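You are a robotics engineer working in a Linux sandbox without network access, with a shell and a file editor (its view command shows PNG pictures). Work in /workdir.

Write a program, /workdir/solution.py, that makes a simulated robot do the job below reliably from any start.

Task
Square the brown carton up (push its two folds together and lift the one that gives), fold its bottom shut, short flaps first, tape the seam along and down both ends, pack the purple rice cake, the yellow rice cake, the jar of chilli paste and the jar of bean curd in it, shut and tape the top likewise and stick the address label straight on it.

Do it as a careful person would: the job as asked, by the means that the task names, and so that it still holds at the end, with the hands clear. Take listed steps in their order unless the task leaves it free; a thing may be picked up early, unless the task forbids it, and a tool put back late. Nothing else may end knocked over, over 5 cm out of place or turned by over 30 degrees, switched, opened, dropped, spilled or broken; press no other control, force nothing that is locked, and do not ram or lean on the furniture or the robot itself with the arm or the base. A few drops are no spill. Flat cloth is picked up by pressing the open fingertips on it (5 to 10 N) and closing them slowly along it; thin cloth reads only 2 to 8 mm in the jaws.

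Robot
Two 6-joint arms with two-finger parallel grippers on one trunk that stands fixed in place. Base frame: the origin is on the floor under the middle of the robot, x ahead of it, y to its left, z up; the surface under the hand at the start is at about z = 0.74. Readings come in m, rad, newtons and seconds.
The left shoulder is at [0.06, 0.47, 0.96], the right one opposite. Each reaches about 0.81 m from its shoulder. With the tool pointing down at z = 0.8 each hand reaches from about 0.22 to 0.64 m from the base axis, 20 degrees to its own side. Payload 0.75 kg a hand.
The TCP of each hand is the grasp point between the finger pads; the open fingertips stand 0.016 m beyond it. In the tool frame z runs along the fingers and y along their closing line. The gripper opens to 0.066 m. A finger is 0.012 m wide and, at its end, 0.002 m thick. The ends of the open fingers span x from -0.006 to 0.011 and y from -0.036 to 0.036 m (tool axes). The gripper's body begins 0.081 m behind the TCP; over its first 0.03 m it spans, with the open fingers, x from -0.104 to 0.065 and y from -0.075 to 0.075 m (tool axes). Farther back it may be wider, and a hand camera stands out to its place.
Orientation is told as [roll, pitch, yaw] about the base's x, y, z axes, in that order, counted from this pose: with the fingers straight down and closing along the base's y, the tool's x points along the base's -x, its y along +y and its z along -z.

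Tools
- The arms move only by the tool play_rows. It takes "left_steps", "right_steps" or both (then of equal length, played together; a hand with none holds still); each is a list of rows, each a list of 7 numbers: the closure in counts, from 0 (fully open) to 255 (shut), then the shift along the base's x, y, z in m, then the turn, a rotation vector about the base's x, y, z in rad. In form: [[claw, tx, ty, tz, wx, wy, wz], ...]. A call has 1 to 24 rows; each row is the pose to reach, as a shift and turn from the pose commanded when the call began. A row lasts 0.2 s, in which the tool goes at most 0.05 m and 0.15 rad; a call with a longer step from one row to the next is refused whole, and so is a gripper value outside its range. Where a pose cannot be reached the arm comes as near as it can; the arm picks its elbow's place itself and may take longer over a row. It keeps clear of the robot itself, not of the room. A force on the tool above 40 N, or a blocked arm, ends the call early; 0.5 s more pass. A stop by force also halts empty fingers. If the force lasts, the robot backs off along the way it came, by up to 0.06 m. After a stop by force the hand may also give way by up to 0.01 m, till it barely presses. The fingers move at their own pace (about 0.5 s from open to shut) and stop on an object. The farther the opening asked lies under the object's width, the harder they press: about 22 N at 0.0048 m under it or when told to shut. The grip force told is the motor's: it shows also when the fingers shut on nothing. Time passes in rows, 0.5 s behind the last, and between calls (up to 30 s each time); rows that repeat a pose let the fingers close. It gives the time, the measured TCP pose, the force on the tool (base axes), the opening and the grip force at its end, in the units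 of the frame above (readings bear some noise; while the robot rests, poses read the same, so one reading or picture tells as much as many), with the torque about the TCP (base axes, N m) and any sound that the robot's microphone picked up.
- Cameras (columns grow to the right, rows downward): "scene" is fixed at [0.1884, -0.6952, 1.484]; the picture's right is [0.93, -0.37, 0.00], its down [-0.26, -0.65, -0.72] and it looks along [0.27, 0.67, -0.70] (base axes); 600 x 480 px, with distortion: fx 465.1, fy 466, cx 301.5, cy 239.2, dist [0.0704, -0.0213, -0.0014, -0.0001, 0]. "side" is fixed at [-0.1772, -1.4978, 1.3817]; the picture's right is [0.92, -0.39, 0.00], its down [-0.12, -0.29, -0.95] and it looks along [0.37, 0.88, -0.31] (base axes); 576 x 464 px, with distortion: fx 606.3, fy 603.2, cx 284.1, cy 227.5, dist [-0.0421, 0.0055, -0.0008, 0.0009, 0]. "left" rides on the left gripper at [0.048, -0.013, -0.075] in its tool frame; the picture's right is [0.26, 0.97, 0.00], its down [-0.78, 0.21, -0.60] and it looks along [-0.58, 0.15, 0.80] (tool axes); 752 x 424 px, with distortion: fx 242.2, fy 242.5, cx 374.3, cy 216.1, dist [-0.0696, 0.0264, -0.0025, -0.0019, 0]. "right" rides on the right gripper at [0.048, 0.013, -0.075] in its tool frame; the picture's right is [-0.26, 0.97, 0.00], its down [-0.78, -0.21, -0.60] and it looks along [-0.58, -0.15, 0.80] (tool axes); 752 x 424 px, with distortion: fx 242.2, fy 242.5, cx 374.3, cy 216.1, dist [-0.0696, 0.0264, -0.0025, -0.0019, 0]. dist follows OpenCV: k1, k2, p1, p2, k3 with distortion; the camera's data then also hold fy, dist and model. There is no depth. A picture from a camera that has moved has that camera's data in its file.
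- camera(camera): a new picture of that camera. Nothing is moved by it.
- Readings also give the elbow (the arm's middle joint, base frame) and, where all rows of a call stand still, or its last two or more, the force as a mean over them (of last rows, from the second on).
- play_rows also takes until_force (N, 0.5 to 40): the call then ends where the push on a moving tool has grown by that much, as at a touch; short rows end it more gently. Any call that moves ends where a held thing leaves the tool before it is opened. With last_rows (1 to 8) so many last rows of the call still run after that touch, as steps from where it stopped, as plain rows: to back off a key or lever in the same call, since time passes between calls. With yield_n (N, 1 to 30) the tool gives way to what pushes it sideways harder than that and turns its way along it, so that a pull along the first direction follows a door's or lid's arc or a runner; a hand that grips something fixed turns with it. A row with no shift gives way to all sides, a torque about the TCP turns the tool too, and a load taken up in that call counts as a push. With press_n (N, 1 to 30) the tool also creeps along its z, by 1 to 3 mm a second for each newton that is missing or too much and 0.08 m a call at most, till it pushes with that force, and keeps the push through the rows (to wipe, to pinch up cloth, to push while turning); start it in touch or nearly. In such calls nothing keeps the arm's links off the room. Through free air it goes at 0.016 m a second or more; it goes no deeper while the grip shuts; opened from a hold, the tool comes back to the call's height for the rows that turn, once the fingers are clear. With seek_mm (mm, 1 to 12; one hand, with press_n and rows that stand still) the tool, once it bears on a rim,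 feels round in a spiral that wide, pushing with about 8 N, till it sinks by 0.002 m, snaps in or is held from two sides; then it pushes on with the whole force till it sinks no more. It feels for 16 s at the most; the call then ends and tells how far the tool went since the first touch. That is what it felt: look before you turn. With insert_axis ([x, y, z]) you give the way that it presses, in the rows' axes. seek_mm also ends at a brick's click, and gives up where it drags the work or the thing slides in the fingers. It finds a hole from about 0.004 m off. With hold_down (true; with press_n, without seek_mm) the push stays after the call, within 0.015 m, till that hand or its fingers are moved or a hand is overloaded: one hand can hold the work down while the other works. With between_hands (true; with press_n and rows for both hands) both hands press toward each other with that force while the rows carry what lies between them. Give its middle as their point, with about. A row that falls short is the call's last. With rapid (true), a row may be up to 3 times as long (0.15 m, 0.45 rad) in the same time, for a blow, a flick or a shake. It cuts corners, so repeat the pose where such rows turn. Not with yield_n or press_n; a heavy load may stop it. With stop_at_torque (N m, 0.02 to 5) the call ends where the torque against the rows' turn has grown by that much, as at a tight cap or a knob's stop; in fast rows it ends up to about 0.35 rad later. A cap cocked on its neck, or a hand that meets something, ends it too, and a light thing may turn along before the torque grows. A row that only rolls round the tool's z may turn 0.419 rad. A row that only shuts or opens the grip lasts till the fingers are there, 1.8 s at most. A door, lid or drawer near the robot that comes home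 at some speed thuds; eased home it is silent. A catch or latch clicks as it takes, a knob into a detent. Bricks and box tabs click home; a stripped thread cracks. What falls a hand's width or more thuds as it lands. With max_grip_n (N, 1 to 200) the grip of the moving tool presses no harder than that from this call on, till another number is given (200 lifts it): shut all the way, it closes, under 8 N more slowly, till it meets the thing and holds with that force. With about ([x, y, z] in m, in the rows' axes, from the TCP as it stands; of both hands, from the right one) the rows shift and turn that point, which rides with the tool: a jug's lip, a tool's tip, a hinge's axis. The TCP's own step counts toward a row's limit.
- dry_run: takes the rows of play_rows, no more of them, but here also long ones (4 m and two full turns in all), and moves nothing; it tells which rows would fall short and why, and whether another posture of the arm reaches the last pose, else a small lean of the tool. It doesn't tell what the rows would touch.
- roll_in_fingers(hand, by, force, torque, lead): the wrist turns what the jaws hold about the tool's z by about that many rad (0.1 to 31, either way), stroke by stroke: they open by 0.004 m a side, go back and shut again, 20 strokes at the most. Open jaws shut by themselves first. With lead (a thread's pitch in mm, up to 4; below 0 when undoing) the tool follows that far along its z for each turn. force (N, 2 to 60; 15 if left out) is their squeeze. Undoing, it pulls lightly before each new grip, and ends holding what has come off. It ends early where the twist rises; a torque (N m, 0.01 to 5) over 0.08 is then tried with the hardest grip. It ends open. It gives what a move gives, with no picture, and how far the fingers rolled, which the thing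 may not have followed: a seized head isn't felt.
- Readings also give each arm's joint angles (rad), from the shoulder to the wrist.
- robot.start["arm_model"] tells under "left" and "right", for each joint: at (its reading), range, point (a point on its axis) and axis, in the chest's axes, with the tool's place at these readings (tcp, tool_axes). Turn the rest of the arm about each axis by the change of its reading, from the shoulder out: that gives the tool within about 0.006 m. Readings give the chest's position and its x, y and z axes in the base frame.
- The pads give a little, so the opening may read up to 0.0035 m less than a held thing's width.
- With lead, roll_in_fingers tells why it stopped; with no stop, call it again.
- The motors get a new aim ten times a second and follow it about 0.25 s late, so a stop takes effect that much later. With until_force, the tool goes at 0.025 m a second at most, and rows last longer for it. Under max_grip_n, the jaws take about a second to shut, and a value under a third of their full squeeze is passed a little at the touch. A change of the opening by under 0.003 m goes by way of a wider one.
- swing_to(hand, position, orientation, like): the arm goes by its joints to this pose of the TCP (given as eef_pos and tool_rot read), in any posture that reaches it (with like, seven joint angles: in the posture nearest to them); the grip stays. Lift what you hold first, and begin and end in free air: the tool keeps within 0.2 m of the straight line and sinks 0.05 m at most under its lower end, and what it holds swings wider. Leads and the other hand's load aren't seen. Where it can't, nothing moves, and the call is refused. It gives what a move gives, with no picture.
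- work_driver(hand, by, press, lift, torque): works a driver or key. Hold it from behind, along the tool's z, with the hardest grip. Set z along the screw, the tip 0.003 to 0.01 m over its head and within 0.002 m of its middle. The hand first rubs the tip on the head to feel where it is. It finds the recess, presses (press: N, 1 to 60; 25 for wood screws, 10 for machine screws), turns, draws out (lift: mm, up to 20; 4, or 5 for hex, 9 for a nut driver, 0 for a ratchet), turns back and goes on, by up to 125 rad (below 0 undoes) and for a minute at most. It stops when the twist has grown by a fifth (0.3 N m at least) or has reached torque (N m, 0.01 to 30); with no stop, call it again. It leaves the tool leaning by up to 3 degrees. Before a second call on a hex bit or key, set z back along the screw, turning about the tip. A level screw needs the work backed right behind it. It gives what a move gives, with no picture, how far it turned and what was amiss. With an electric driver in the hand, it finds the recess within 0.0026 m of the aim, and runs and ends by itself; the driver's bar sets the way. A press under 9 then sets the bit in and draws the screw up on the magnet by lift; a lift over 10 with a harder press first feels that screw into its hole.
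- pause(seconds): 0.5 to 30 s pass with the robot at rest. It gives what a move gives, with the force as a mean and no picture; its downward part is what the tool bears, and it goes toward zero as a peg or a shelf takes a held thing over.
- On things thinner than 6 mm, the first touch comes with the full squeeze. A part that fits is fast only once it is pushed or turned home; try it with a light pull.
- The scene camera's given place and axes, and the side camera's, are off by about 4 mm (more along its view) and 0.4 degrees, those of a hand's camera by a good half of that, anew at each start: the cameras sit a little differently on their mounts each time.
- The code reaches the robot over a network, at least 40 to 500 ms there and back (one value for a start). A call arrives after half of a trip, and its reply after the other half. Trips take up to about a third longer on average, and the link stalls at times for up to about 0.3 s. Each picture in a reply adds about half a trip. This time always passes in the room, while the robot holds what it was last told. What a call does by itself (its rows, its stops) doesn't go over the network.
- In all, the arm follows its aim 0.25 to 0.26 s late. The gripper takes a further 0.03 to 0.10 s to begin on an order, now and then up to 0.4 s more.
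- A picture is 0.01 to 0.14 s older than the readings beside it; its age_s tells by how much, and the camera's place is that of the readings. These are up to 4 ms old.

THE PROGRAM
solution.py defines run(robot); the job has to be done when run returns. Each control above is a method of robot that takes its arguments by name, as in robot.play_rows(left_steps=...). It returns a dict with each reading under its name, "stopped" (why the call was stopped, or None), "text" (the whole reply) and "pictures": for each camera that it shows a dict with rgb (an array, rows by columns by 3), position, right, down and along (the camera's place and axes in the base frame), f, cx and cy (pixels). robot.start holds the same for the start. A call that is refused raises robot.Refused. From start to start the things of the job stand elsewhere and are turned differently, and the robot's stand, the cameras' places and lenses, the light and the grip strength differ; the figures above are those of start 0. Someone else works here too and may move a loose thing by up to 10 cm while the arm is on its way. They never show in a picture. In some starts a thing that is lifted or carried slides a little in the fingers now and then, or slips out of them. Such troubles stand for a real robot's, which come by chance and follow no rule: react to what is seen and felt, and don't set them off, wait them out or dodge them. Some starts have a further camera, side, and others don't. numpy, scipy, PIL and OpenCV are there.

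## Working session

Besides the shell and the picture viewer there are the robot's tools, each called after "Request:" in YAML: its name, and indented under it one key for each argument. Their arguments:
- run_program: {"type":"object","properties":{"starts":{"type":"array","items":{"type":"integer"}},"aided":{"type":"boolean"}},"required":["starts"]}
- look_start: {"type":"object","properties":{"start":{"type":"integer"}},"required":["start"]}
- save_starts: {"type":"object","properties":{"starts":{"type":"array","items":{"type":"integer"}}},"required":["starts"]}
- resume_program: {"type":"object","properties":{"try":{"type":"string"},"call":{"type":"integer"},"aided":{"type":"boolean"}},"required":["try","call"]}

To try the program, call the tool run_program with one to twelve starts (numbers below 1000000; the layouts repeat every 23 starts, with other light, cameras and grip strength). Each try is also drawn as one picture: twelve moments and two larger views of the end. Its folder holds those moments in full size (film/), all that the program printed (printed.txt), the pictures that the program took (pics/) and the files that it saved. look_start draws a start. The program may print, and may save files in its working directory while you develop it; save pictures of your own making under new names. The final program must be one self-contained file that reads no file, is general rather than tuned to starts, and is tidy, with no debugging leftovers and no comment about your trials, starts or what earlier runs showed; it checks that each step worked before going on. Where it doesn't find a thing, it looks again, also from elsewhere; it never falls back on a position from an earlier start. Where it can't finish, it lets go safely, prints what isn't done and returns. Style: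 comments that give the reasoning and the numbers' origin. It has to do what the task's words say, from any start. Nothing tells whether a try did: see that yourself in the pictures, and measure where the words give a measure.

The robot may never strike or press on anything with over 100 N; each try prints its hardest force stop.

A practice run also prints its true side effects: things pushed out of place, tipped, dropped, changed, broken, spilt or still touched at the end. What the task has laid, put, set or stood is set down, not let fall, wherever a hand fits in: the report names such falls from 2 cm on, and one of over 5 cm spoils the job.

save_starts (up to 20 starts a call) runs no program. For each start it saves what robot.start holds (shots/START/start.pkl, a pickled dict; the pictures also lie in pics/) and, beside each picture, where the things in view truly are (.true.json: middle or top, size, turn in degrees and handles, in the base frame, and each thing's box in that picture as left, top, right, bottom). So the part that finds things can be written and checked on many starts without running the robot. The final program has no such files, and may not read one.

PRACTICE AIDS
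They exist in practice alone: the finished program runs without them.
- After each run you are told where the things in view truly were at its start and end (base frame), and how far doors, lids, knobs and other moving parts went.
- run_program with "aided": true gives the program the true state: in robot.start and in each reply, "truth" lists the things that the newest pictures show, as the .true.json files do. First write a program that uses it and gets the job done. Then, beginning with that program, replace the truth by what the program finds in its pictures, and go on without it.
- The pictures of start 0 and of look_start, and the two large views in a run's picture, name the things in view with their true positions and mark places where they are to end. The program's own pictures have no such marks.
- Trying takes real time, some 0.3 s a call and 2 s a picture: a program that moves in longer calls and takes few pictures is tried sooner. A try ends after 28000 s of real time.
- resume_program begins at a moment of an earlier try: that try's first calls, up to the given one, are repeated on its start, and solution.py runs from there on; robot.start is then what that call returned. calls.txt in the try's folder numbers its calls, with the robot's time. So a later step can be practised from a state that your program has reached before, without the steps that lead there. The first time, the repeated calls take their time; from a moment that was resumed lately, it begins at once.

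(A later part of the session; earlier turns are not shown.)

```bash
cd /workdir && cat src/sight.py src/room.py
```

```text
from core import *

# ---------------------------------------------------------------- pictures

DARK, LIGHT, GREEN, BROWN, CREAM, ORANGE, YELLOW, RED, PURPLE, PRINT = range(10)
# Typical (log red/green, log blue/green) of each surface once the greys are balanced.
SHADES = [(LIGHT, 0, 0), (LIGHT, 0.08, 0.08), (GREEN, -0.23, -0.17), (BROWN, 0.2, -0.25), (BROWN, 0.23, -0.42),
          (CREAM, 0.04, -0.21), (ORANGE, 0.42, -0.55), (ORANGE, 0.39, -0.85), (YELLOW, 0.14, -0.78),
          (YELLOW, 0.19, -1.2), (RED, 0.75, -0.08), (RED, 1.1, -0.2), (PURPLE, 0.33, 0.33), (PRINT, -0.55, -0.45)]


def chroma(rgb):
    light = np.log(cv2.GaussianBlur(rgb.astype(np.float32), (0, 0), 0.8) + 4)
    return light[..., [0, 2]] - light[..., [1]], light[..., 1]


def colour_cast(rgb):
    """The chroma of the picture's greys: walls, the robot and its fingers."""
    shade, light = chroma(rgb)
    shade, cast = shade[light > 3.6], np.zeros(2)
    for radius in (0.2, 0.12, 0.08):
        cast = np.median(shade[np.linalg.norm(shade - cast, axis=1) < radius], axis=0)
    return cast


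def grow(mask, pixels):
    """The mask widened, or with a negative count narrowed, by so many pixels."""
    disc = cv2.getStructuringElement(cv2.MORPH_ELLIPSE, (2 * abs(pixels) + 1,) * 2)
    return (cv2.dilate if pixels > 0 else cv2.erode)(mask.astype(np.uint8), disc) > 0


def blobs(mask, least):
    """The mask's connected pieces of at least so many pixels, the largest first."""
    count, labels, stats, _ = cv2.connectedComponentsWithStats(mask.astype(np.uint8))
    return [labels == k for k in 1 + np.argsort(-stats[1:, 4]) if stats[k, 4] >= least]


class View:
    """A picture with its camera and the colour class of each pixel."""

    def __init__(self, picture, cast, arm=None):
        self.rgb, self.arm = picture["rgb"], arm
        self.position = vec(*picture["position"])
        self.axes = np.array([picture["right"], picture["down"], picture["along"]], float)
        self.lens = vec([picture["f"], 0, picture["cx"]], [0, picture.get("fy", picture["f"]), picture["cy"]], [0, 0, 1])
        self.dist = vec(*picture.get("dist", (0,) * 5))
        self.f = picture["f"]
        self.pivot = arm.p if arm else self.position
        shade, self.light = chroma(self.rgb)
        self.shade = shade - cast.astype(np.float32)
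        gaps = [(self.shade[..., 0] - a) ** 2 + (self.shade[..., 1] - b) ** 2 for _, a, b in SHADES]
        self.colour = np.array([name for name, _, _ in SHADES])[np.argmin(gaps, axis=0)]
        self.colour[(self.light < 3.1) & (self.colour != RED) | (self.light < 4.5) & (self.colour == LIGHT)] = DARK

    def shows(self, *colours):
        return np.isin(self.colour, colours)

    def rays(self, pixels):
        flat = cv2.undistortPoints(np.array(pixels, float).reshape(-1, 1, 2), self.lens, self.dist)[:, 0]
        rays = np.column_stack([flat, np.ones(len(flat))]) @ self.axes
        return rays / np.linalg.norm(rays, axis=1, keepdims=True)

    def on_level(self, pixels, z):
        rays = self.rays(pixels)
        return self.position + rays * ((z - self.position[2]) / np.minimum(rays[:, 2], -1e-3))[:, None]

    def project(self, points):
        """The pixels of the points; those behind the camera or far to its side land outside the picture."""
        local = (np.reshape(points, (-1, 3)) - self.position) @ self.axes.T
        x, y = (local[:, :2] / np.maximum(local[:, 2:], 1e-6)).T
        r2 = np.minimum(x * x + y * y, 4.0)
        k1, k2, p1, p2, _ = self.dist
        scale = 1 + k1 * r2 + k2 * r2 * r2
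        flat = np.column_stack([x * scale + 2 * p1 * x * y + p2 * (r2 + 2 * x * x),
                                y * scale + 2 * p2 * x * y + p1 * (r2 + 2 * y * y)])
        return np.where(r2[:, None] < 4.0, flat * np.diag(self.lens)[:2] + self.lens[:2, 2], -1e4)

    def sample(self, image, points, outside=0):
        """The image's values at the points."""
        x, y = np.round(self.project(points)).astype(int).T
        inside = (x >= 0) & (y >= 0) & (x < image.shape[1]) & (y < image.shape[0])
        values = np.full((len(x), *image.shape[2:]), outside, image.dtype)
        values[inside] = image[y[inside], x[inside]]
        return values.reshape(np.shape(points)[:-1] + image.shape[2:])

    def corrected(self, error):
        """The same picture with its camera turned about the pivot and shifted."""
        view, R = copy.copy(self), rot(error[:3])
        view.position, view.axes = self.pivot + error[3:] + R @ (self.position - self.pivot), self.axes @ R.T
        return view

    def outside(self, parts, rays):
        """By how many pixels each ray passes outside the convex parts; negative inside."""
        distance = np.full(len(rays), np.inf)
        for points in parts:
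            faces = ConvexHull(np.vstack([points - self.position, np.zeros(3)])).equations
            sides = faces[np.abs(faces[:, 3]) < 1e-9, :3]
            if len(sides):
                distance = np.minimum(distance, (rays @ sides.T).max(axis=1))
        return np.minimum(distance, 1) * self.f

    def silhouette(self, parts, margin=0):
        """The pixels that the parts cover, widened by a margin in pixels."""
        height, width = self.colour.shape
        grid = np.stack(np.meshgrid(np.arange(1.5, width, 4), np.arange(1.5, height, 4)), axis=-1)
        distance = self.outside(parts, self.rays(grid)).reshape(grid.shape[:2])
        return cv2.resize(distance, None, fx=4, fy=4)[:height, :width] < margin

    def outline(self, mask, behind=(GREEN,), count=240):
        """Pixels along the mask's border, and which of them border on what can only lie behind the thing."""
        to_mask, to_ground = (cv2.distanceTransform((~region).astype(np.uint8), cv2.DIST_L2, 5)
                              for region in (mask, grow(grow(self.shows(*behind) & ~mask, -1), 1)))
        # Blur leaves a fringe of mixed colour; the true edge runs along its middle.
        fringe = to_mask + to_ground < 6.5
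        contours, _ = cv2.findContours((mask | fringe & (to_mask < to_ground)).astype(np.uint8),
                                       cv2.RETR_EXTERNAL, cv2.CHAIN_APPROX_NONE)
        pixels = np.vstack([contour[:, 0] for contour in contours] + [np.zeros((0, 2), int)])
        pixels = pixels[::len(pixels) // count + 1]
        return self, pixels, to_ground[pixels[:, 1], pixels[:, 0]] < 3.5


class Fit:
    """A model laid over its outlines in one or more pictures.

    shape(*values) gives the model as convex point sets. The values begin at `guess` and are expected
    within `spread` of it. Each camera's pose error is an unknown too, within what the task states."""

    def __init__(self, shape, guess, spread, outlines, trusted=None):
        outlines = [outline for outline in outlines if len(outline[1]) > 8]
        mounts = list(dict.fromkeys(view.arm or view for view, _, _ in outlines))
        scale = np.concatenate([spread] + [
            [0.05] * 3 + [0.0005 if mount is trusted else 0.004] * 2 + [0.004] if isinstance(mount, Arm)
            else [0.005] * 3 + [0.005] * 3 for mount in mounts])
        size = len(guess)
        rays = [view.rays(pixels) for view, pixels, _ in outlines]

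        def misses(x):
            parts, errors = shape(*(guess + x[:size] * scale[:size])), (x * scale)[size:].reshape(-1, 6)
            gaps = []
            for (view, _, sure), ray in zip(outlines, rays):
                error = errors[mounts.index(view.arm or view)]
                # Border pixels lie half a pixel inside; a border on what may hide the thing only has to be within it.
                gap = view.corrected(error).outside(parts, ray @ rot(error[:3]).T) + 0.6
                gaps.append(np.where(sure, gap, np.maximum(gap, 0)))
            return np.concatenate(gaps + [np.zeros(0)])

        def cost(x, tolerance):
            gap = misses(x) / tolerance
            return np.concatenate([0.6 * np.sign(gap) * np.sqrt(np.log1p(gap * gap)), x])

        x = np.zeros(len(scale))
        for tolerance in (12, 4, 1.5):
            x = least_squares(cost, x, args=(tolerance,), diff_step=None, max_nfev=15, ftol=1e-3).x
        self.values = guess + x[:size] * scale[:size]
        self.parts = shape(*self.values)
        self.errors = dict(zip(mounts, (x * scale)[size:].reshape(-1, 6)))
        sure = np.concatenate([outline[2] for outline in outlines] + [np.zeros(0, bool)])
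        self.support = int((np.abs(misses(x))[sure] < 2.5).sum())
        self.agreement = self.support / max(sure.sum(), 1)


# ---------------------------------------------------------------- shapes

def box(centre, axes, size):
    signs = np.array(list(itertools.product((-0.5, 0.5), repeat=3)))
    return centre + (signs * size) @ np.transpose(axes)


def drum(centre, axes, rings):
    """A round body about the third axis, from its (height, radius) rings."""
    c, s = cos_sin(np.arange(0, 360, 15))
    return centre + np.vstack([np.column_stack([c * r, s * r, 0 * c + h]) for h, r in rings]) @ np.transpose(axes)
from sight import *

# Sizes in m, from the things' outlines in the pictures.
TABLE = 0.74
LENGTH, WIDTH, HEIGHT, FLAP, BOARD = 0.24, 0.17, 0.111, 0.086, 0.0035
FLAT = vec(LENGTH + WIDTH + 0.003, HEIGHT + 2 * FLAP, 0.01)
UPSIDE_DOWN, UPRIGHT = HEIGHT + FLAP, HEIGHT + BOARD      # the height of the rim above the table
JAR_RADIUS, JAR_HEIGHT = 0.026, 0.058
CAKE = vec(0.123, 0.05, 0.036)


class Place:
    """A spot on the table with axes: u along the thing, v across it to the left."""

    def __init__(self, x, y, yaw):
        self.values, self.yaw = vec(x, y, yaw), yaw
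        self.centre, self.axes = vec(x, y, TABLE), turn(Z, yaw)
        self.u, self.v = self.axes.T[:2]

    def at(self, u=0.0, v=0.0, z=0.0):
        return self.centre + self.axes @ vec(u, v, z)

    def local(self, points):
        return (points - self.centre) @ self.axes

    def moved(self, u=0.0, v=0.0, yaw=0.0):
        return Place(*self.at(u, v)[:2], self.yaw + yaw)

    def toward(self, other, t):
        return Place(*self.values + (other.values - self.values) * t)

    def box(self, size, u=0.0, v=0.0, z=0.0):
        """A box that stands at the height z."""
        return box(self.at(u, v, z + size[2] / 2), self.axes, size)


def flat_shape(place):
    return [place.box(FLAT, z=0.004)]


def carton_shape(place, rim, short=(), long=()):
    """The carton with the angles of its upper flaps (0 up, 90 shut), first the one at -u or -v."""
    parts = [place.box((LENGTH + BOARD, WIDTH + BOARD, rim))]
    for inward, half, size, hinge, angles in ((place.u, LENGTH / 2, WIDTH - 0.006, rim - 0.004, short),
                                              (place.v, WIDTH / 2, LENGTH - 0.002, rim, long)):
        for inward, angle in zip((inward, -inward), angles):
            along = -lean(-inward, angle)
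            parts.append(box(place.at(z=hinge) - inward * half + along * FLAP / 2, frame(along, inward), (BOARD, size, FLAP)))
    return parts


def jar_shape(place):
    return [drum(place.centre, place.axes, ((0, 0.022), (0.005, JAR_RADIUS), (0.04, JAR_RADIUS), (JAR_HEIGHT, 0.025)))]


def cake_shape(place):
    """A pillow: rounded across, and thinner toward its ends."""
    c, s = cos_sin(np.arange(0, 360, 30))
    c, s = np.sign(c) * np.abs(c) ** 0.7, np.sign(s) * np.abs(s) ** 0.7
    rings = [np.column_stack([0 * c + end * u, c * across, s * up]) for end in (-1, 1)
             for u, across, up in ((0.55, 1, 1), (0.85, 0.85, 0.7), (1, 0.45, 0.2))]
    return [place.at(z=CAKE[2] / 2) + np.vstack(rings) * CAKE / 2 @ place.axes.T]


# Balls (x, y, z, radius) in the tool frame that cover the hand: its rail, its two cameras and its body.
HAND_BALLS = vec([0, -0.06, -0.1, 0.019], [0, 0.06, -0.1, 0.019], [0, -0.028, -0.105, 0.028], [0, 0.028, -0.105, 0.028],
                 [-0.087, 0, -0.116, 0.027], [-0.05, 0, -0.12, 0.02], [0.051, 0, -0.08, 0.02],
                 [0, 0, -0.14, 0.036], [0, 0, -0.2, 0.036])
# The same for a finger; its y counts from the pad.
FINGER_BALLS = vec([0.002, 0.002, 0.011, 0.006], [0, 0.005, -0.012, 0.009], [0, 0.008, -0.038, 0.015], [0, 0.01, -0.065, 0.02])
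SLAB = box(vec(0, 0, 0.8575), np.eye(3), (0.41, 1.3, 0.055))      # the plate that carries both arms


class Room:
    """What the arms have to keep clear of: convex parts by name."""

    def __init__(self):
        self.faces = {}
        self.put("slab", [SLAB])

    def put(self, name, parts):
        self.faces[name] = [ConvexHull(points).equations for points in parts]

    def drop(self, name):
        self.faces.pop(name, None)

    def distance(self, points, but=()):
        """How far each point is, at the least, from the nearest part."""
        return np.min([(points @ faces[:, :3].T + faces[:, 3]).max(axis=1)
                       for name, parts in self.faces.items() if name not in but for faces in parts], axis=0)

    def clearance(self, arm, q, gap=None, but=()):
        """The least distance between the room and the forearm, the hand or what it carries."""
        p, R, places, _ = arm.fk(q)
        finger = FINGER_BALLS + vec(0, (arm.gap if gap is None else gap) / 2, 0, 0)
        balls = np.vstack([HAND_BALLS, finger, finger * vec(1, -1, 1, 1), arm.carried])
        points = np.vstack([p + balls[:, :3] @ R.T, np.linspace(places[3], places[2], 6)[1:]])
        distance = np.minimum(self.distance(points, but), points[:, 2] - TABLE + 0.02)
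        return (distance - np.append(balls[:, 3], [0.032] * 5)).min()

    def route(self, arm, way, margin=0.03):
        """Postures from the arm's present one to the way point: up, across and down as far as needed."""
        start, end = arm.q_goal, arm.posture(way)

        def lifted(q, height):
            p, R, places, _ = arm.fk(q)
            wrist = places[3] + Z * height - arm.shoulder
            room = np.sqrt(max(0.585 ** 2 - wrist[2] ** 2, 0)) / np.hypot(*wrist[:2])
            return arm.nearest(p + Z * height - wrist * vec(1, 1, 0) * max(1 - room, 0), R, q) if height else q

        def least(a, b):
            count = int(np.abs(b - a).max() / 0.06) + 2
            return min(self.clearance(arm, q) for q in np.linspace(a, b, count))

        def shortfall(a, b, *ends):
            """By how much the leg comes nearer to things than the margin, or than its fixed ends are."""
            return max(min([margin] + [self.clearance(arm, q) - 0.003 for q in ends]) - least(a, b), 0)

        heights = (0, 0.04, 0.08, 0.13, 0.19, 0.26)
        ups, downs = ([(h, top, shortfall(q, top, q)) for h in heights for top in [lifted(q, h)] if top is not None]
                      for q in (start, end))
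        best = (np.inf, None)
        for (h0, q0, miss0), (h1, q1, miss1) in sorted(itertools.product(ups, downs), key=lambda pair: pair[0][0] + pair[1][0]):
            if miss0 + miss1 < best[0]:
                miss = miss0 + miss1 + shortfall(q0, q1, *[q for h, q in ((h0, q0), (h1, q1)) if not h])
                best = min(best, (miss + 0.002 * (h0 + h1) * (miss > 0), [start, q0, q1, end]), key=lambda entry: entry[0])
        return best[1], best[0]
```

```bash
cd /workdir && for f in square flip fold over tape pack; do echo "### $f"; cat src/$f.py; done; cat dev/dbg.py dev/dry.py dev/res.sh dev/vis.py dev/truth.py dev/t_flat.py
```

```text
### square
from room import *
CORNER = vec(-0.006, 0, 0.016)

def crack(b, L, u, rise=0.0055):
    left, right = b.arms
    Rf = L + u * (LENGTH + WIDTH)
    RL, RR = frame(lean(u, 12), -u), frame(lean(-u, 15), u)
    b.go({left: [Way(L - u * 0.012 + Z * h, RL, CORNER, gap=0.03) for h in (0.1, 0.01)],
          right: [Way(Rf + u * 0.012 + Z * h, RR, CORNER, gap=0.03) for h in (0.1, 0.01)]})
    b.touch({left: -Z, right: -Z}, 0.03); b.state('table')
    z0 = right.point(CORNER)[2]
    b.go({right: Way(right.goal.at * vec(1, 1, 0) + Z * (z0 + rise), RR, CORNER)}, within=0.001); b.state('raised')
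    b.move({left: left.goal.moved(push=-Z * 3)})
    for _ in range(15):
        b.move({left: left.goal.moved(u * 0.003), right: right.goal.moved(-u * 0.003)})
        lag = (left.goal.at - left.point(CORNER) + right.point(CORNER) - right.goal.at) @ u
        if right.force @ u > 4 and lag > 0.01: break
    b.state('closed')
    A, B = left.point(CORNER), right.point(CORNER)
    span = np.linalg.norm(A - B); print('span', span, B[2] - z0)
    for F, h in ((7, 0), (9, 0.02), (14, 0.035), (19, 0.045)):
        b.move({left: Way(A, RL, CORNER, u * F - Z * 4), right: Way(B + Z * h - u * h * h / 0.5, RR, CORNER, -u * F)}, step=0.01)
        b.state(F); print(np.linalg.norm(left.point(CORNER) - right.point(CORNER)) - span)
    return A, B

HEEL = vec(0.006, 0, 0.016)

def raise_up(b, A, B, u):
    left, right = b.arms
    RR = right.goal.R
    heel = left.point(HEEL) + Z * 0.001
    pivot = B - u * WIDTH - Z * 0.006

    def stop(theta, slide):
        tilt = np.interp(theta, [40, 80], [12, 50])
        back = 0.012 * (cos_sin(12)[0] - cos_sin(tilt)[0])
        return Way(heel + u * (slide + back), frame(lean(u, tilt), -u), HEEL, u * 4)

    def fold(theta, slide, hold, drive=1.5):
        c, s = cos_sin(theta); radial, along = u * c + Z * s, Z * c - u * s
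        return Way(pivot + u * slide + radial * WIDTH, RR, CORNER, along * drive - radial * hold)

    for theta, slide in ((28, 0), (40, 0.0), (48, 0.04), (56, 0.08), (66, 0.10), (76, 0.10), (88, 0.10)):
        b.move({left: stop(theta, slide), right: fold(theta, slide, 4)}, step=0.01); b.state(theta)
    b.look('side'); b.angles()
    slide = (left.point(HEEL) - left.goal.at) @ u + 0.10
    b.move({right: fold(92, slide, 7)})
    b.go({left: [left.goal.moved(-u * 0.02 + Z * 0.01, push=Z * 0), left.goal.moved(-u * 0.07 + Z * 0.08, push=Z * 0),
                 Way(left.goal.at - u * 0.19 + Z * 0.17, frame(lean(u, 40), -u), HEEL)]})
    b.move({right: [fold(theta, slide, hold) for theta, hold in ((100, 7), (110, 5), (120, 4), (128, 3), (132, 2.5))]}, step=0.01)
    b.state(132)
    b.touch({right: -Z}, 0.03); b.state('limit')
    b.look('side'); b.angles('over')
    pivot = right.point(CORNER) - u * slide - (u * cos_sin(135)[0] + Z * cos_sin(135)[1]) * WIDTH
    print('pivot', pivot + u * slide)
    b.move({right: [fold(theta, slide, 2, 0.5) for theta in (125, 115, 105, 95, 89)]}, step=0.01); b.state(89)
    b.go({right: right.goal.moved(Z * 0.03 + u * 0.01, push=Z * 0)})
    b.look('side'); b.angles('released')
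    return (pivot + u * (slide - LENGTH / 2)) * vec(1, 1, 0) + Z * TABLE
### flip
from square import *

def path(*steps):
    """[{arm: way point}, ...] as {arm: [way points]}."""
    return {arm: [step[arm] for step in steps] for arm in steps[0]}

def stand_up(b, centre, u, end, end_u):
    v = np.cross(Z, u)
    grip = centre * vec(1, 1, 0) + Z * (TABLE + 0.095) - v * 0.122

    def ways(at, u, pitch, gap=None, back=0):
        v = np.cross(Z, u)
        R = frame(lean(v, pitch), -v)
        return {arm: Way(at - u * arm.side * LENGTH / 2 - R[:, 2] * back, R, gap=gap) for arm in b.arms}

    b.go_by_joints(ways(grip + Z * 0.12 - v * 0.02, u, 48, 0.04, 0.04))
    b.go(path(ways(grip, u, 48, 0.04, 0.045), ways(grip, u, 48, 0.04)), within=0.002)
    b.move(ways(grip, u, 48, 0.0), hold=5, max_grip_n=3)
    b.move(path(*[ways((grip + (end - grip) * t) * vec(1, 1, 0) + Z * (TABLE + h), unit(u + (end_u - u) * t), pitch)
                  for t, h, pitch in ((0.1, 0.15, 48), (0.3, 0.22, 48), (0.7, 0.28, 40), (1, 0.29, 25), (1, 0.285, 11))]), step=0.02)
    b.move(ways(end + Z * 0.264, end_u, 11), step=0.01)
    b.move(ways(end + Z * 0.264, end_u, 11, 0.03), hold=2, max_grip_n=200)
    b.go(ways(end + Z * 0.264, end_u, 20, 0.03, 0.05))
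### fold
from flip import *

def turn_carton(b, top, u, end, end_u):
    right = b.right
    def way(t, up=0.0, gap=None):
        a = turn(Z, wrap(heading(end_u) - heading(u)) * t) @ u
        return Way(top + (end - top) * t + a * 0.03 - np.cross(Z, a) * WIDTH / 2 + Z * (FLAP - 0.022 + up), frame(lean(-a, 0), a), gap=gap)
    b.go_by_joints({right: way(0, 0.06, 0.04)})
    b.go({right: way(0)}, within=0.002)
    b.grip(right, 0.0)
    b.move({right: [way(t) for t in np.linspace(0, 1, 9)]}, step=0.02)
    b.grip(right, 0.04)
    b.go({right: way(1, 0.06)})

def fold_long(b, top, u, rep):
    v = np.cross(Z, u)
    def way(arm, x, h, H=0, V=0, tilt=44):
        i = -v * arm.side
        return Way(top + i * (x - WIDTH / 2 - 0.002) + Z * (h + 0.002), frame(lean(i, tilt), Z), vec(0.008, 0, 0.016), i * H - Z * V, gap=0.06)
    b.go_by_joints({arm: way(arm, -0.025, 0.1, 0, 0, 50) for arm in b.arms})
    b.go({arm: way(arm, -0.02, 0.065) for arm in b.arms}, within=0.002); rep('ready')
    for step in ((0, 0.065, 1, 0), (0.018, 0.063, 4, 1), (0.033, 0.057, 4, 1.5), (0.047, 0.047, 3, 2.5), (0.058, 0.033, 2, 3.5), (0.064, 0.017, 1, 4), (0.066, 0.0, 0, 6)):
        if not b.move({arm: way(arm, *step) for arm in b.arms}, step=0.01): return
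        rep(step); b.state('   ')
        if np.linalg.norm(b.left.force) > 20: return
### over
from tape import *

def turn_over(b, centre, u, end, end_u, rep=None):
    """Turn the carton from its top flaps onto its bottom."""
    left, right = b.arms
    grip = 0.085

    def ways(t, force=9.0, out=0.0, up=0.0):
        c, s = cos_sin(180 * t)
        along = unit(u + (end_u - u) * t)
        along = turn(Z, (-10 - heading(along)) * s) @ along
        v = np.cross(Z, along)
        at = centre + (end - centre) * t + Z * (np.interp(t, [0, 1], [HEIGHT + FLAP - grip, grip]) + up)
        pitch = 42 * c
        R = turn(v, -20 - 180 * t) @ frame(lean(-v, 90 - pitch), Z)
        half = WIDTH / 2 + 0.002 + out
        return {left: Way(at + v * (half + 0.007 * abs(cos_sin(pitch)[1])), R, (0.002, 0, 0.016), -v * force, FULL_OPENING),
                right: Way(at - v * half, frame(lean(turn(Z, 20) @ v, 60), Z), (0.008, 0, 0.016), v * force, 0.0)}

    b.go_by_joints({left: Way(vec(0.33, 0.2, 1.05), DOWN)})
    b.go_by_joints(ways(0, 0, 0.04, 0.1)); rep('above')
    b.go(ways(0, 0, 0.015), within=0.002)
    b.move(ways(0), step=0.005); rep('clamped')
    for ts in ((0, 0.05, 0.1), (0.2, 0.3), (0.4, 0.5), (0.6, 0.7, 0.8), (0.9, 1)):
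        b.move(path(*[ways(t, up=0.03 + 0.065 * cos_sin(180 * t)[1] ** 0.5) for t in ts]), step=0.015); rep(ts[-1])
    b.move(ways(1, up=-0.002), step=0.008); rep('down')
    b.go(path(ways(1, 0, 0.02), ways(1, 0, 0.04, 0.04)))
### tape
from fold import *

# The gun's frame: x from the handle to the roller, y toward the blade, z up as it lies; origin in the middle of its outline.
ROLLER, ROLLER_RADIUS = vec(0.1415, -0.0505, 0), 0.012

def gun_grip(tilt=34, along=-0.047):
    """The TCP and the tool's axes in the gun's frame."""
    return vec(along, -0.0175, 0), frame(lean(X, tilt), X)

def gun_way(grip, at, d, psi, push=(0, 0, 0)):
    c, s = cos_sin(psi)
    x, y = -(d * s + Z * c), Z * s - d * c
    G = np.column_stack([x, y, np.cross(x, y)])
    p, R = grip
    return Way(at, G @ R, R.T @ (ROLLER - p), push)

def take_gun(b, centre, yaw):
    right = b.right
    p, R = gun_grip()
    G = turn(Z, yaw)
    at = centre + G @ p
    for extra in (0, 2, -2, 4, -4, 6, -6, 8, -8, 10, -10):
        axes = turn(Z, extra) @ G @ R
        if all(any(q[4] > 0 for q in right.ik(at + Z * h, axes, 0.06)) for h in (0, 0.045)):
            break
    above = Way(at + Z * 0.045, axes, gap=0.06)
    q = right.posture(above)
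    high = q + np.radians([0, -25, -20, 0, 15, 0])
    b.go_by_joints({right: Way(*right.fk(high)[:2], gap=0.06)})
    b.go_by_joints({right: above})
    b.go({right: Way(at, axes)}, within=0.002)
    b.grip(right, 0.0, max_grip_n=200)
    right.load = (4.5, R.T @ (vec(0.035, -0.01, 0) - p))
    b.go({right: Way(at + Z * 0.045, axes)}, step=0.015)

    for q in (high, np.radians([-5, -12, 115, 80, 50, -70])):
        b.go_by_joints({right: Way(*right.fk(q)[:2])})
    return p, R
### pack
from over import *

def spread(b, centre, u, rep):
    v = np.cross(Z, u)
    def way(arm, angle, force=0.0, up=0.0):
        out = v * arm.side
        c, s = cos_sin(angle)
        at = centre - u * 0.03 + out * (WIDTH / 2 - 0.002) + Z * (HEIGHT + up) + (Z * c + out * s) * 0.06
        return Way(at, frame(lean(u if arm is b.left else turn(Z, 20) @ u, 25), -u), FINGERTIP, (out * c - Z * s) * force, 0.0)
"""development helpers: Robot with truth and printing"""
import sys; sys.path.insert(0,'/workdir/src')
from room import *
import pickle, os
np.set_printoptions(precision=3, suppress=True, linewidth=200)
DRY=bool(os.environ.get('DRY'))
class Dev(Robot):
    def __init__(self, robot):
        self.truth={}; self.t=0
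        resumed='left_eef_pos' not in robot.start or robot.start['time']>0
        if 'left_eef_pos' not in robot.start:
            robot.start=dict(robot.pause(seconds=0.5))
        Robot.__init__(self, robot, Room()); self.take(robot.start); self.t=robot.start['time']
        if resumed: self.restore()
        else: self.states={}
    def take(self,r):
        for t in r.get('truth') or []: self.truth[t['name'].replace('brown carton ','')]=t
    def read(self,r):
        if DRY: self.t+=r['dt']; return
        Robot.read(self,r); self.t=r['time']; self.text=r['text']
    def report(self,r): print('   !',r['time'],(r['stopped'] or [l for l in r['text'].split('\n') if 'as far as' in l][0])[:330], [np.degrees(a.q).round() for a in self.arms])
    def report_route(self,arm,miss):
        if miss>0.003: print('   route of %s short by %.0f mm, t=%.0f'%(arm.name,miss*1e3,self.t))
    def move(self,paths,**k):
        ok=Robot.move(self,paths,**k)
        if DRY:
            for a in paths: a.p,a.R,a.q=a.goal.p,a.goal.R,a.q_goal; a.width=a.gap
        return ok
    def look(self,*cams):
        if DRY: return
        self.truth={}
        for cam in cams:
            r=self.robot.camera(camera=cam); self.take(r)
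        return r['pictures'][cam]
    def state(self,tag=''):
        print(tag,'t=%.0f'%self.t,' | '.join('%s e%s F%s w%.0f'%(a.name[0],np.round((a.point(a.goal.point)-a.goal.at)*1e3).astype(int),np.round(a.force).astype(int),a.width*1e3) for a in self.arms))
    def angles(self,tag=''):
        t=self.truth
        print(tag,' '.join('%s=%.0f'%(''.join(w[0] for w in k.split()),v['now']) for k,v in sorted(t.items()) if 'now' in v),[(t[k]['centre'],t[k]['yaw'],t[k]['tilt']) for k in ('brown carton','red tape gun') if k in t])
    def mark(self,name,**extra):
        """save the program's state so that a resumed run can go on from the last call"""
        print('MARK',name,'t=%.1f'%self.t)
        extra['truth']=dict(self.truth)
        if DRY: return
        self.states[name]=(self.t,[dict(a.__dict__) for a in self.arms],extra); pickle.dump(self.states,open('states.pkl','wb'))
    def restore(self):
        run,name=open('/workdir/dev/resume.txt').read().split()[:2]
        self.states=pickle.load(open('/workdir/%s/states.pkl'%run,'rb')); t,arms,self.extra=self.states[name]
        for a,d in zip(self.arms,arms): a.__dict__.update(d)
        self.truth=dict(self.extra.get('truth',self.truth))
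def true_gun(b,grip0,top=None,d=None):
    """the gun's true pose and the grip that it implies, from the truth"""
    if DRY: return grip0
    g=b.truth['red tape gun']; c=vec(*g['centre']); h=vec(*g['handles'][0])-c; a=b.right
    def pose(x): return rot(x[:3])@a.R@grip0[1].T@rot(Y*x[3])
    def f(x):
        G=pose(x)
        return np.r_[(G@vec(-0.093,-0.0175,0)-h)/0.0006,(np.degrees(np.arccos(G[2,2]))-g['tilt'])/0.4,wrap(heading(G[:,0])-g['yaw'])*np.hypot(*G[:2,0])/0.4,x[:3]/0.04,x[3]/0.5]
    r=least_squares(f,np.zeros(4)); G=pose(r.x); p,R=G.T@(a.p-c),G.T@a.R
    rl=c+G@vec(0.1415,-0.0505,0)
    if top is not None: rl=np.array([d,np.cross(Z,d),Z])@(rl-top)
    print('gun: phi %.0f'%np.degrees(np.arctan2(R[0,2],-R[2,2])),'roller',rl,'psi %.0f'%(np.degrees(np.arctan2(-G[:,0]@d,-G[2,0])) if top is not None else 0),'tilt',g['tilt'],end=' ')
    return p,R
#!/usr/bin/env python3
"""dry run of solution.py from the mark in resume.txt: kinematics only"""
import os,sys,pickle,traceback; os.environ['DRY']='1'; sys.path[:0]=['/workdir','/workdir/dev']
class Fake:
    def __init__(s):
        s.start=pickle.load(open('/workdir/shots/16/start.pkl','rb')); s.start['time']=1
    def play_rows(s,**k): return dict(stopped=None,text='',dt=0.7+0.2*len(k.get('left_steps') or k.get('right_steps')))
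    def pause(s,seconds): return dict(stopped=None,text='',dt=seconds)
import solution, io, contextlib
out=io.StringIO()
try:
    with contextlib.redirect_stdout(out): solution.run(Fake())
    print('dry ok',out.getvalue()[-int(sys.argv[1]) if sys.argv[1:] else -150:])
except Exception as e:
    print(out.getvalue()[-300:]); print(*[('%s:%d'%(os.path.basename(f.filename),f.lineno)) for f in traceback.extract_tb(e.__traceback__)],repr(e))
#!/bin/bash
# res.sh RUNNUMBER MARK -> writes resume.txt, prints the call to resume from
d=$(cd /workdir; ls -d runs/$1_* | head -1); echo "$d $2" > /workdir/dev/resume.txt
python3 - <<P
import sys,pickle; sys.path.insert(0,'/workdir/src')
t=pickle.load(open('/workdir/$d/states.pkl','rb'))['$2'][0]
c=[l.split() for l in open('/workdir/$d/calls.txt') if l[0].isdigit()]
c=[l for l in c if l[3]!='camera']
print('$d', min(c,key=lambda l:abs(float(l[1])-t))[:4], t)
P
import sys,json,glob,pickle; sys.path[:0]=['/workdir/dev','/workdir/src']
from sight import *; from truth import things,flat
import cam
from PIL import Image
np.set_printoptions(precision=3,suppress=True,linewidth=200)
PAL=np.array([[0,0,0],[255,255,255],[0,140,0],[150,100,50],[255,240,170],[255,120,0],[255,255,0],[255,0,0],[160,0,200],[0,255,200]],np.uint8)
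def start_views(s):
    st=pickle.load(open('/workdir/shots/%d/start.pkl'%s,'rb')); V={}
    for k,p in st['pictures'].items(): V[k]=View(p,colour_cast(p['rgb']),Arm(k,st) if k in('left','right') else None)
    return V
def run_view(path,cast=None):
    p=cam.load(path); name=path.split('_')[-1].split('.')[0]; arm=None
    if name in('left','right'):
        st=pickle.load(open('/workdir/shots/0/start.pkl','rb')); arm=ARMS.setdefault(name,Arm(name,st)); c=st['pictures'][name]
        A0=np.array([c['right'],c['down'],c['along']]); a0=Arm(name,st); A=np.array([p['right'],p['down'],p['along']])
        arm.R=A.T@A0@a0.R; arm.p=p['position']+A.T@A0@(a0.p-c['position'])
    return View(p,colour_cast(p['rgb']) if cast is None else cast,arm)
ARMS={}
def draw(view,parts=None,outline=None,classes=False,error=None):
    im=PAL[view.colour] if classes else (255*(view.rgb/255)**0.75).astype(np.uint8)
    if parts is not None:
        m=(view if error is None else view.corrected(error)).silhouette(parts); im[m&~grow(m,-1)]=(0,255,255)
    if outline is not None:
        for (x,y),s in zip(*outline[1:]): im[y,x]=(255,0,255) if s else (0,0,255)
    return im
def sheet(ims,c=3,s=1,o='/workdir/pics/t.png'):
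    ims=[cv2.resize(i,None,fx=s,fy=s,interpolation=cv2.INTER_AREA if s<1 else cv2.INTER_NEAREST) for i in ims]
    h=max(i.shape[0] for i in ims); w=max(i.shape[1] for i in ims); r=-(-len(ims)//c); W=np.zeros((h*r,w*c,3),np.uint8)
    for k,i in enumerate(ims): W[k//c*h:k//c*h+i.shape[0],k%c*w:k%c*w+i.shape[1]]=i
    Image.fromarray(W).save(o); print(W.shape)
import json,glob,numpy as np
def things(s):
    T={}
    for f in glob.glob('/workdir/shots/%d/pics/*.true.json'%s):
        d=json.load(open(f))
        for t in (d if isinstance(d,list) else d.get('things',d)): T[t['name'].replace('brown carton ','')]=t
    return T
def flat(T):
    """left fold (xy) and u of the flat carton"""
    for k,off in (('brown carton',0.12),('back wall',0.29),('left wall',0.085),('right wall',0.325)):
        if k in T:
            t=T[k]
            if 'yaw' in t: a=np.radians(t['yaw']); u=np.array([np.cos(a),np.sin(a)])
            else: u=np.array([-t['axis'][1],t['axis'][0]]); u=u/np.linalg.norm(u)
            return np.array(t['centre'][:2])-u*off,u
from vis import *
import time
def shape(x,y,yaw): return [box(vec(x,y,0.744),turn(Z,yaw),(0.413,0.283,0.008))]
for s in range(26):
    V=start_views(s); L,u=flat(things(s)); t=np.r_[L+u*0.205,heading(u)]
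    def ol(v):
        m=grow(grow(grow(grow(v.shows(BROWN),-2),2),2),-2); sil=v.silhouette(shape(*t),10); return v.outline(max(blobs(m,50),key=lambda b:(b&sil).sum()))
    t0=time.time(); f=Fit(shape,t+[0.02,-0.02,5],[0.1,0.1,30],[ol(V['scene'])]); out='%2d scene %s %.2f %.1fs'%(s,((f.values-t)*[1e3,1e3,1]).round(1),f.agreement,time.time()-t0)
    for h in ('right',):
        f=Fit(shape,t,[1e-4,1e-4,0.01],[ol(V[h])]); e=list(f.errors.values())[0]; out+=' | %s rot %s shift %s %d %.2f'%(h,np.degrees(e[:3]).round(1),(e[3:]*1e3).round(0),f.support,f.agreement)
    f=Fit(shape,t+[0.02,-0.02,5],[0.1,0.1,30],[ol(v) for k,v in V.items() if k!='side']); out+=' | all %s'%((f.values-t)*[1e3,1e3,1]).round(1)+' left %s'%np.degrees(f.errors.get(V['left'].arm,np.zeros(3))[:3]).round(1)
    print(out)
```

```bash
cd /workdir && for r in 038 041 047 051; do echo "##### $r"; cat runs/${r}_start16/solution.py; done
```

```text
##### 038
import sys; sys.path.insert(0,'/workdir/dev')
from dbg import *
from flip import *
def run(robot):
    b=Dev(robot); b.look('scene','side'); L,Rr=b.arms
    c=b.truth['brown carton']; u=turn(Z,c['yaw'])@X; v=np.cross(Z,u)
    for a in b.arms: a.adrift=True
    b.go({b.right: b.right.goal.moved(Z*0.03+u*0.03), b.left:b.left.goal.moved(Z*0.01)})
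    stand_up(b,vec(*c['centre']),u,vec(0.38,-0.08,TABLE),-Y)
    b.look('side'); c=b.truth['brown carton']; u=turn(Z,c['yaw'])@X; v=np.cross(Z,u)
    top=vec(*c['centre'])+v*WIDTH/2+Z*0.0555; print('top',top)
    b.mark('upside')
    def rep(tag):
        b.look('side'); b.angles('%s t%.0f'%(tag,b.t)); b.state('   ')
    def short(a,ang,r=0.06,F=0):
        i=u*a.side; c,s=cos_sin(ang); n=Z*s-i*c
        return Way(top-Z*0.004-i*LENGTH/2+(i*s+Z*c)*r+n*0.003, frame(lean(i,np.interp(ang,[60,150],[32,3])),i), vec(np.interp(ang,[60,120],[0.008,-0.006]),0,0.016),-n*F,gap=0.01)
    b.go_by_joints({a:short(a,-25).moved(Z*0.06-u*a.side*0.02,gap=0.01) for a in b.arms})
    b.go({a:short(a,-20) for a in b.arms},within=0.002); rep('ready')
    s=-10
    for e in (150,170):
        b.move({a:[short(a,t,F=3) for t in np.arange(s,e+1,10)] for a in b.arms},step=0.02); rep(('fold',e)); s=70
        if e==150: robot.pause(seconds=3); rep('held')
        b.move({a:[short(a,t) for t in np.arange(e,59,-10)] for a in b.arms},step=0.02); rep('back')
    b.mark('shorts',top=top,u=u)
    c=b.truth['brown carton']; u=turn(Z,c['yaw'])@X; v=np.cross(Z,u)
    top=vec(*c['centre'])+v*WIDTH/2+Z*0.0555
    def long(a,ang,r=0.065,F=0):
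        i=v*a.side; c,s=cos_sin(ang)
        return Way(top-u*a.side*0.03-i*WIDTH/2+(i*s+Z*c)*r+(Z*s*0.003-i*c*0.008), frame(lean(u*a.side,40),Z), vec(0.0,0,0.016),(i*c-Z*s)*F,gap=0.0)
    b.go({a:[a.goal.moved(Z*0.085-u*a.side*0.02), long(a,-20).moved(Z*0.05,gap=0), long(a,-20)] for a in b.arms},within=0.002); rep('ready')
    s=-20
    for e in (15,30,45,60,75,90):
        if not b.move({a:[long(a,t) for t in np.arange(s,e+1,5)] for a in b.arms},step=0.02): return
        rep(('fold',e)); s=e
        if abs(L.force[0])>15: return
    b.move({a:long(a,90,F=5) for a in b.arms}); rep('pressed')
    b.mark('longs',top=top,u=u)
##### 041
import sys; sys.path.insert(0,'/workdir/dev')
from dbg import *
from fold import *
def run(robot):
    b=Dev(robot); L,Rr=b.arms
    def where():
        b.look('side'); c=b.truth['brown carton']; u=turn(Z,c['yaw'])@X
        return vec(*c['centre'])+np.cross(Z,u)*WIDTH/2+Z*0.0555,u
    def rep(tag):
        b.look('side'); b.angles('%s t%.0f'%(tag,b.t))
    top,u=where(); print(top)
    fold_long(b,top,u,rep)
    b.mark('longs')
##### 047
import sys; sys.path.insert(0,'/workdir/dev')
from dbg import *
from tape import *
def run(robot):
    b=Dev(robot); L,Rr=b.arms
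    def where():
        b.look('side'); c=b.truth['brown carton']; u=turn(Z,c['yaw'])@X
        return vec(*c['centre'])+np.cross(Z,u)*WIDTH/2+Z*0.0555,u
    def rep(tag):
        b.look('side'); t=b.truth; print(tag,'t%.0f'%b.t,[(t[k]['centre'],t[k]['yaw'],t[k]['tilt']) for k in ('brown carton',) if k in t]); b.state('   ')
        return true_gun(b,grip)
    top,u=where(); v=np.cross(Z,u); robot.pause(seconds=3)
    b.go({a:[a.goal.moved(Z*0.02,push=Z*0), a.goal.moved(Z*0.06+v*a.side*0.03,push=Z*0), a.goal.moved(Z*0.07+v*a.side*0.1,push=Z*0)] for a in b.arms})
    grip=take_gun(b,vec(0.424,-0.427,0.769),10); grip=gun_grip(52)
    top,u=where(); v=np.cross(Z,u); d=-u
    def W(x,z,psi,Fd=0,Fz=0): return gun_way(grip,top+d*x+Z*z,d,psi,d*Fd-Z*Fz)
    def hold(h,F): return Way(top+d*0.08+Z*(h+0.002),frame(lean(-d,36),Z),vec(0.008,0,0.016),-Z*F,gap=0.066)
    b.go_by_joints({L:hold(0.08,0).moved(v*0.05),Rr:W(-0.18,-0.03,0).moved(-v*0.12)}); b.go({L:hold(0.06,0)},within=0.002)
    b.move({L:[hold(0.03,5),hold(0.003,10)]},step=0.01)
    b.go({Rr:[W(-0.17,-0.04,0),W(-0.16,-0.05,-20)]},within=0.002); grip=rep('near')
    b.go({Rr:W(-0.15,-0.05,-20)},within=0.002); grip=rep('near'); print(top)
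    b.mark('ready',top=top,u=u,grip=grip)
    b.move({Rr:[W(-0.138,-0.05,-20),W(-0.136,-0.05,-20,6)]},step=0.005,hold=1)
    b.move({Rr:[W(-0.136,0.0,-10,4),W(-0.133,0.015,0,3)]},step=0.01); pass
    b.move({Rr:[W(-0.12,0.02,10,2,2),W(-0.11,0.013,15,2,8)]},step=0.01); pass
    b.move({Rr:W(-0.04,0.013,30,2,8)},step=0.012)
    def side(h,F,x=-0.02): return Way(top+d*x+v*0.055+Z*(h+0.002),frame(lean(unit(-v-d*0.6),36),Z),vec(0.008,0,0.016),-Z*F,gap=0.066)
    b.go({L:[hold(0.05,0),hold(0.08,0).moved(v*0.15)]})
    b.move({Rr:[W(0.06,0.013,50,1,8)]},step=0.012); pass
    b.go_by_joints({L:side(0.06,0).moved(v*0.05)}); b.go({L:side(0.02,0)}); b.move({L:side(0,12)},step=0.01)
    b.move({Rr:[W(0.12,0.013,60,1,7)]},step=0.012)
    b.mark('edge',top=top,u=u,grip=grip)
    b.move({Rr:[W(0.124+0.012*cos_sin(a)[1],0.001+0.012*cos_sin(a)[0],60,-5*cos_sin(a)[1],6*cos_sin(a)[0]) for a in (30,60,90)]},step=0.01)
    b.move({Rr:W(0.136,-0.05,60,-5,1)},step=0.01); b.look('right')
    for psi in (45,35,25):
        b.move({Rr:W(0.136,-0.05,psi,-5,0)},step=0.01); b.look('right')
    b.move({Rr:[W(0.17,-0.05,25),W(0.18,0.05,25)]},step=0.01); rep('away'); b.mark('taped',top=top,u=u,grip=grip)
    b.go({Rr:W(0.1,0.1,25).moved(-v*0.25),L:side(0.08,0)})
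    b.go_by_joints({L:Way(top+d*0.2+v*0.1+Z*0.02,frame(lean(-v,10),-u))}); b.look('left','right','side')
    b.go_by_joints({L:Way(top+d*0.2+v*0.03+Z*0.0,frame(lean(u,25),-u))}); b.look('left')
##### 051
import sys; sys.path.insert(0,'/workdir/dev')
from dbg import *
from tape import *
def run(robot):
    b=Dev(robot); L,Rr=b.arms
    top,u,grip=[b.extra[k] for k in ('top','u','grip')]; v=np.cross(Z,u); d=-u
    def W(x,z,psi,Fd=0,Fz=0): return gun_way(grip,top+d*x+Z*z,d,psi,d*Fd-Z*Fz)
    b.look('side'); grip=true_gun(b,grip,top,d)
    b.move({Rr:[W(0.128,0.008,55,-2,2),W(0.134,-0.005,55,-7,2),W(0.134,-0.05,55,-8,1)]},step=0.006); b.look('side'); true_gun(b,grip,top,d); b.state()
    b.move({Rr:[W(0.134,-0.05,35,-7,0),W(0.17,-0.05,35),W(0.18,0.05,35)]},step=0.01)
    b.go({Rr:W(0.1,0.1,25).moved(-v*0.25),L:L.goal.moved(Z*0.08,push=Z*0)})
    b.go_by_joints({L:Way(top+d*0.2+v*0.0+Z*0.03,frame(lean(u,15),-u))}); b.look('left')
    # gun back
    p,R=gun_grip(); G=turn(Z,10); at=vec(0.424,-0.427,0.769)+G@p
    above=Way(at+Z*0.09,G@R); q=Rr.posture(Way(at+Z*0.045,G@R))
    b.go_by_joints({Rr:Way(*Rr.fk(np.radians([-5,-12,115,80,50,-70]))[:2])})
    b.go_by_joints({Rr:Way(*Rr.fk(q+np.radians([0,-25,-20,0,15,0]))[:2])})
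    b.go_by_joints({Rr:above}); b.look('side'); b.angles('above')
    b.move({Rr:Way(at,G@R)},step=0.01); Rr.load=(0,Z*0); b.look('side'); b.angles('down'); b.state()
    b.grip(Rr,0.06); b.go({Rr:Way(at+Z*0.045,G@R)}); b.go_by_joints({Rr:Way(*Rr.fk(q+np.radians([0,-25,-20,0,15,0]))[:2])})
    b.look('side'); b.angles('gun back')
    c=b.truth['brown carton']; u=turn(Z,c['yaw'])@X; v=np.cross(Z,u); C=(vec(*c['centre'])+v*WIDTH/2)*vec(1,1,0)
    b.mark('gunback',C=C,u=u)
    def clamp(a,x,z,out=0,F=0):
        i=-v*a.side; toward=i if a is L else turn(Z,30)@i
        return Way(C+u*x+Z*z-i*(0.087+out),frame(lean(toward,45 if a is L else 50),Z),vec(0.008,0,0.016),i*F,gap=0)
    b.go_by_joints({a:clamp(a,-0.10,0.99,0.05) for a in b.arms})
    b.go({a:clamp(a,-0.10,0.845,0.012) for a in b.arms},within=0.002)
    b.move({a:clamp(a,-0.10,0.845,0,7) for a in b.arms},step=0.005); b.look('side'); b.angles('clamped'); b.state()
    for x,z in ((-0.08,0.90),(-0.04,0.96),(0.03,1.0),(0.03,0.96)):
        b.move({a:clamp(a,x,z,0,7) for a in b.arms},step=0.012); b.look('side'); b.angles(z); b.state()
    b.go({a:[clamp(a,0.025,0.962,0.02),clamp(a,-0.03,1.0,0.03)] for a in b.arms}); b.look('side'); b.angles('lying')
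    b.mark('lying',C=C,u=u)
```

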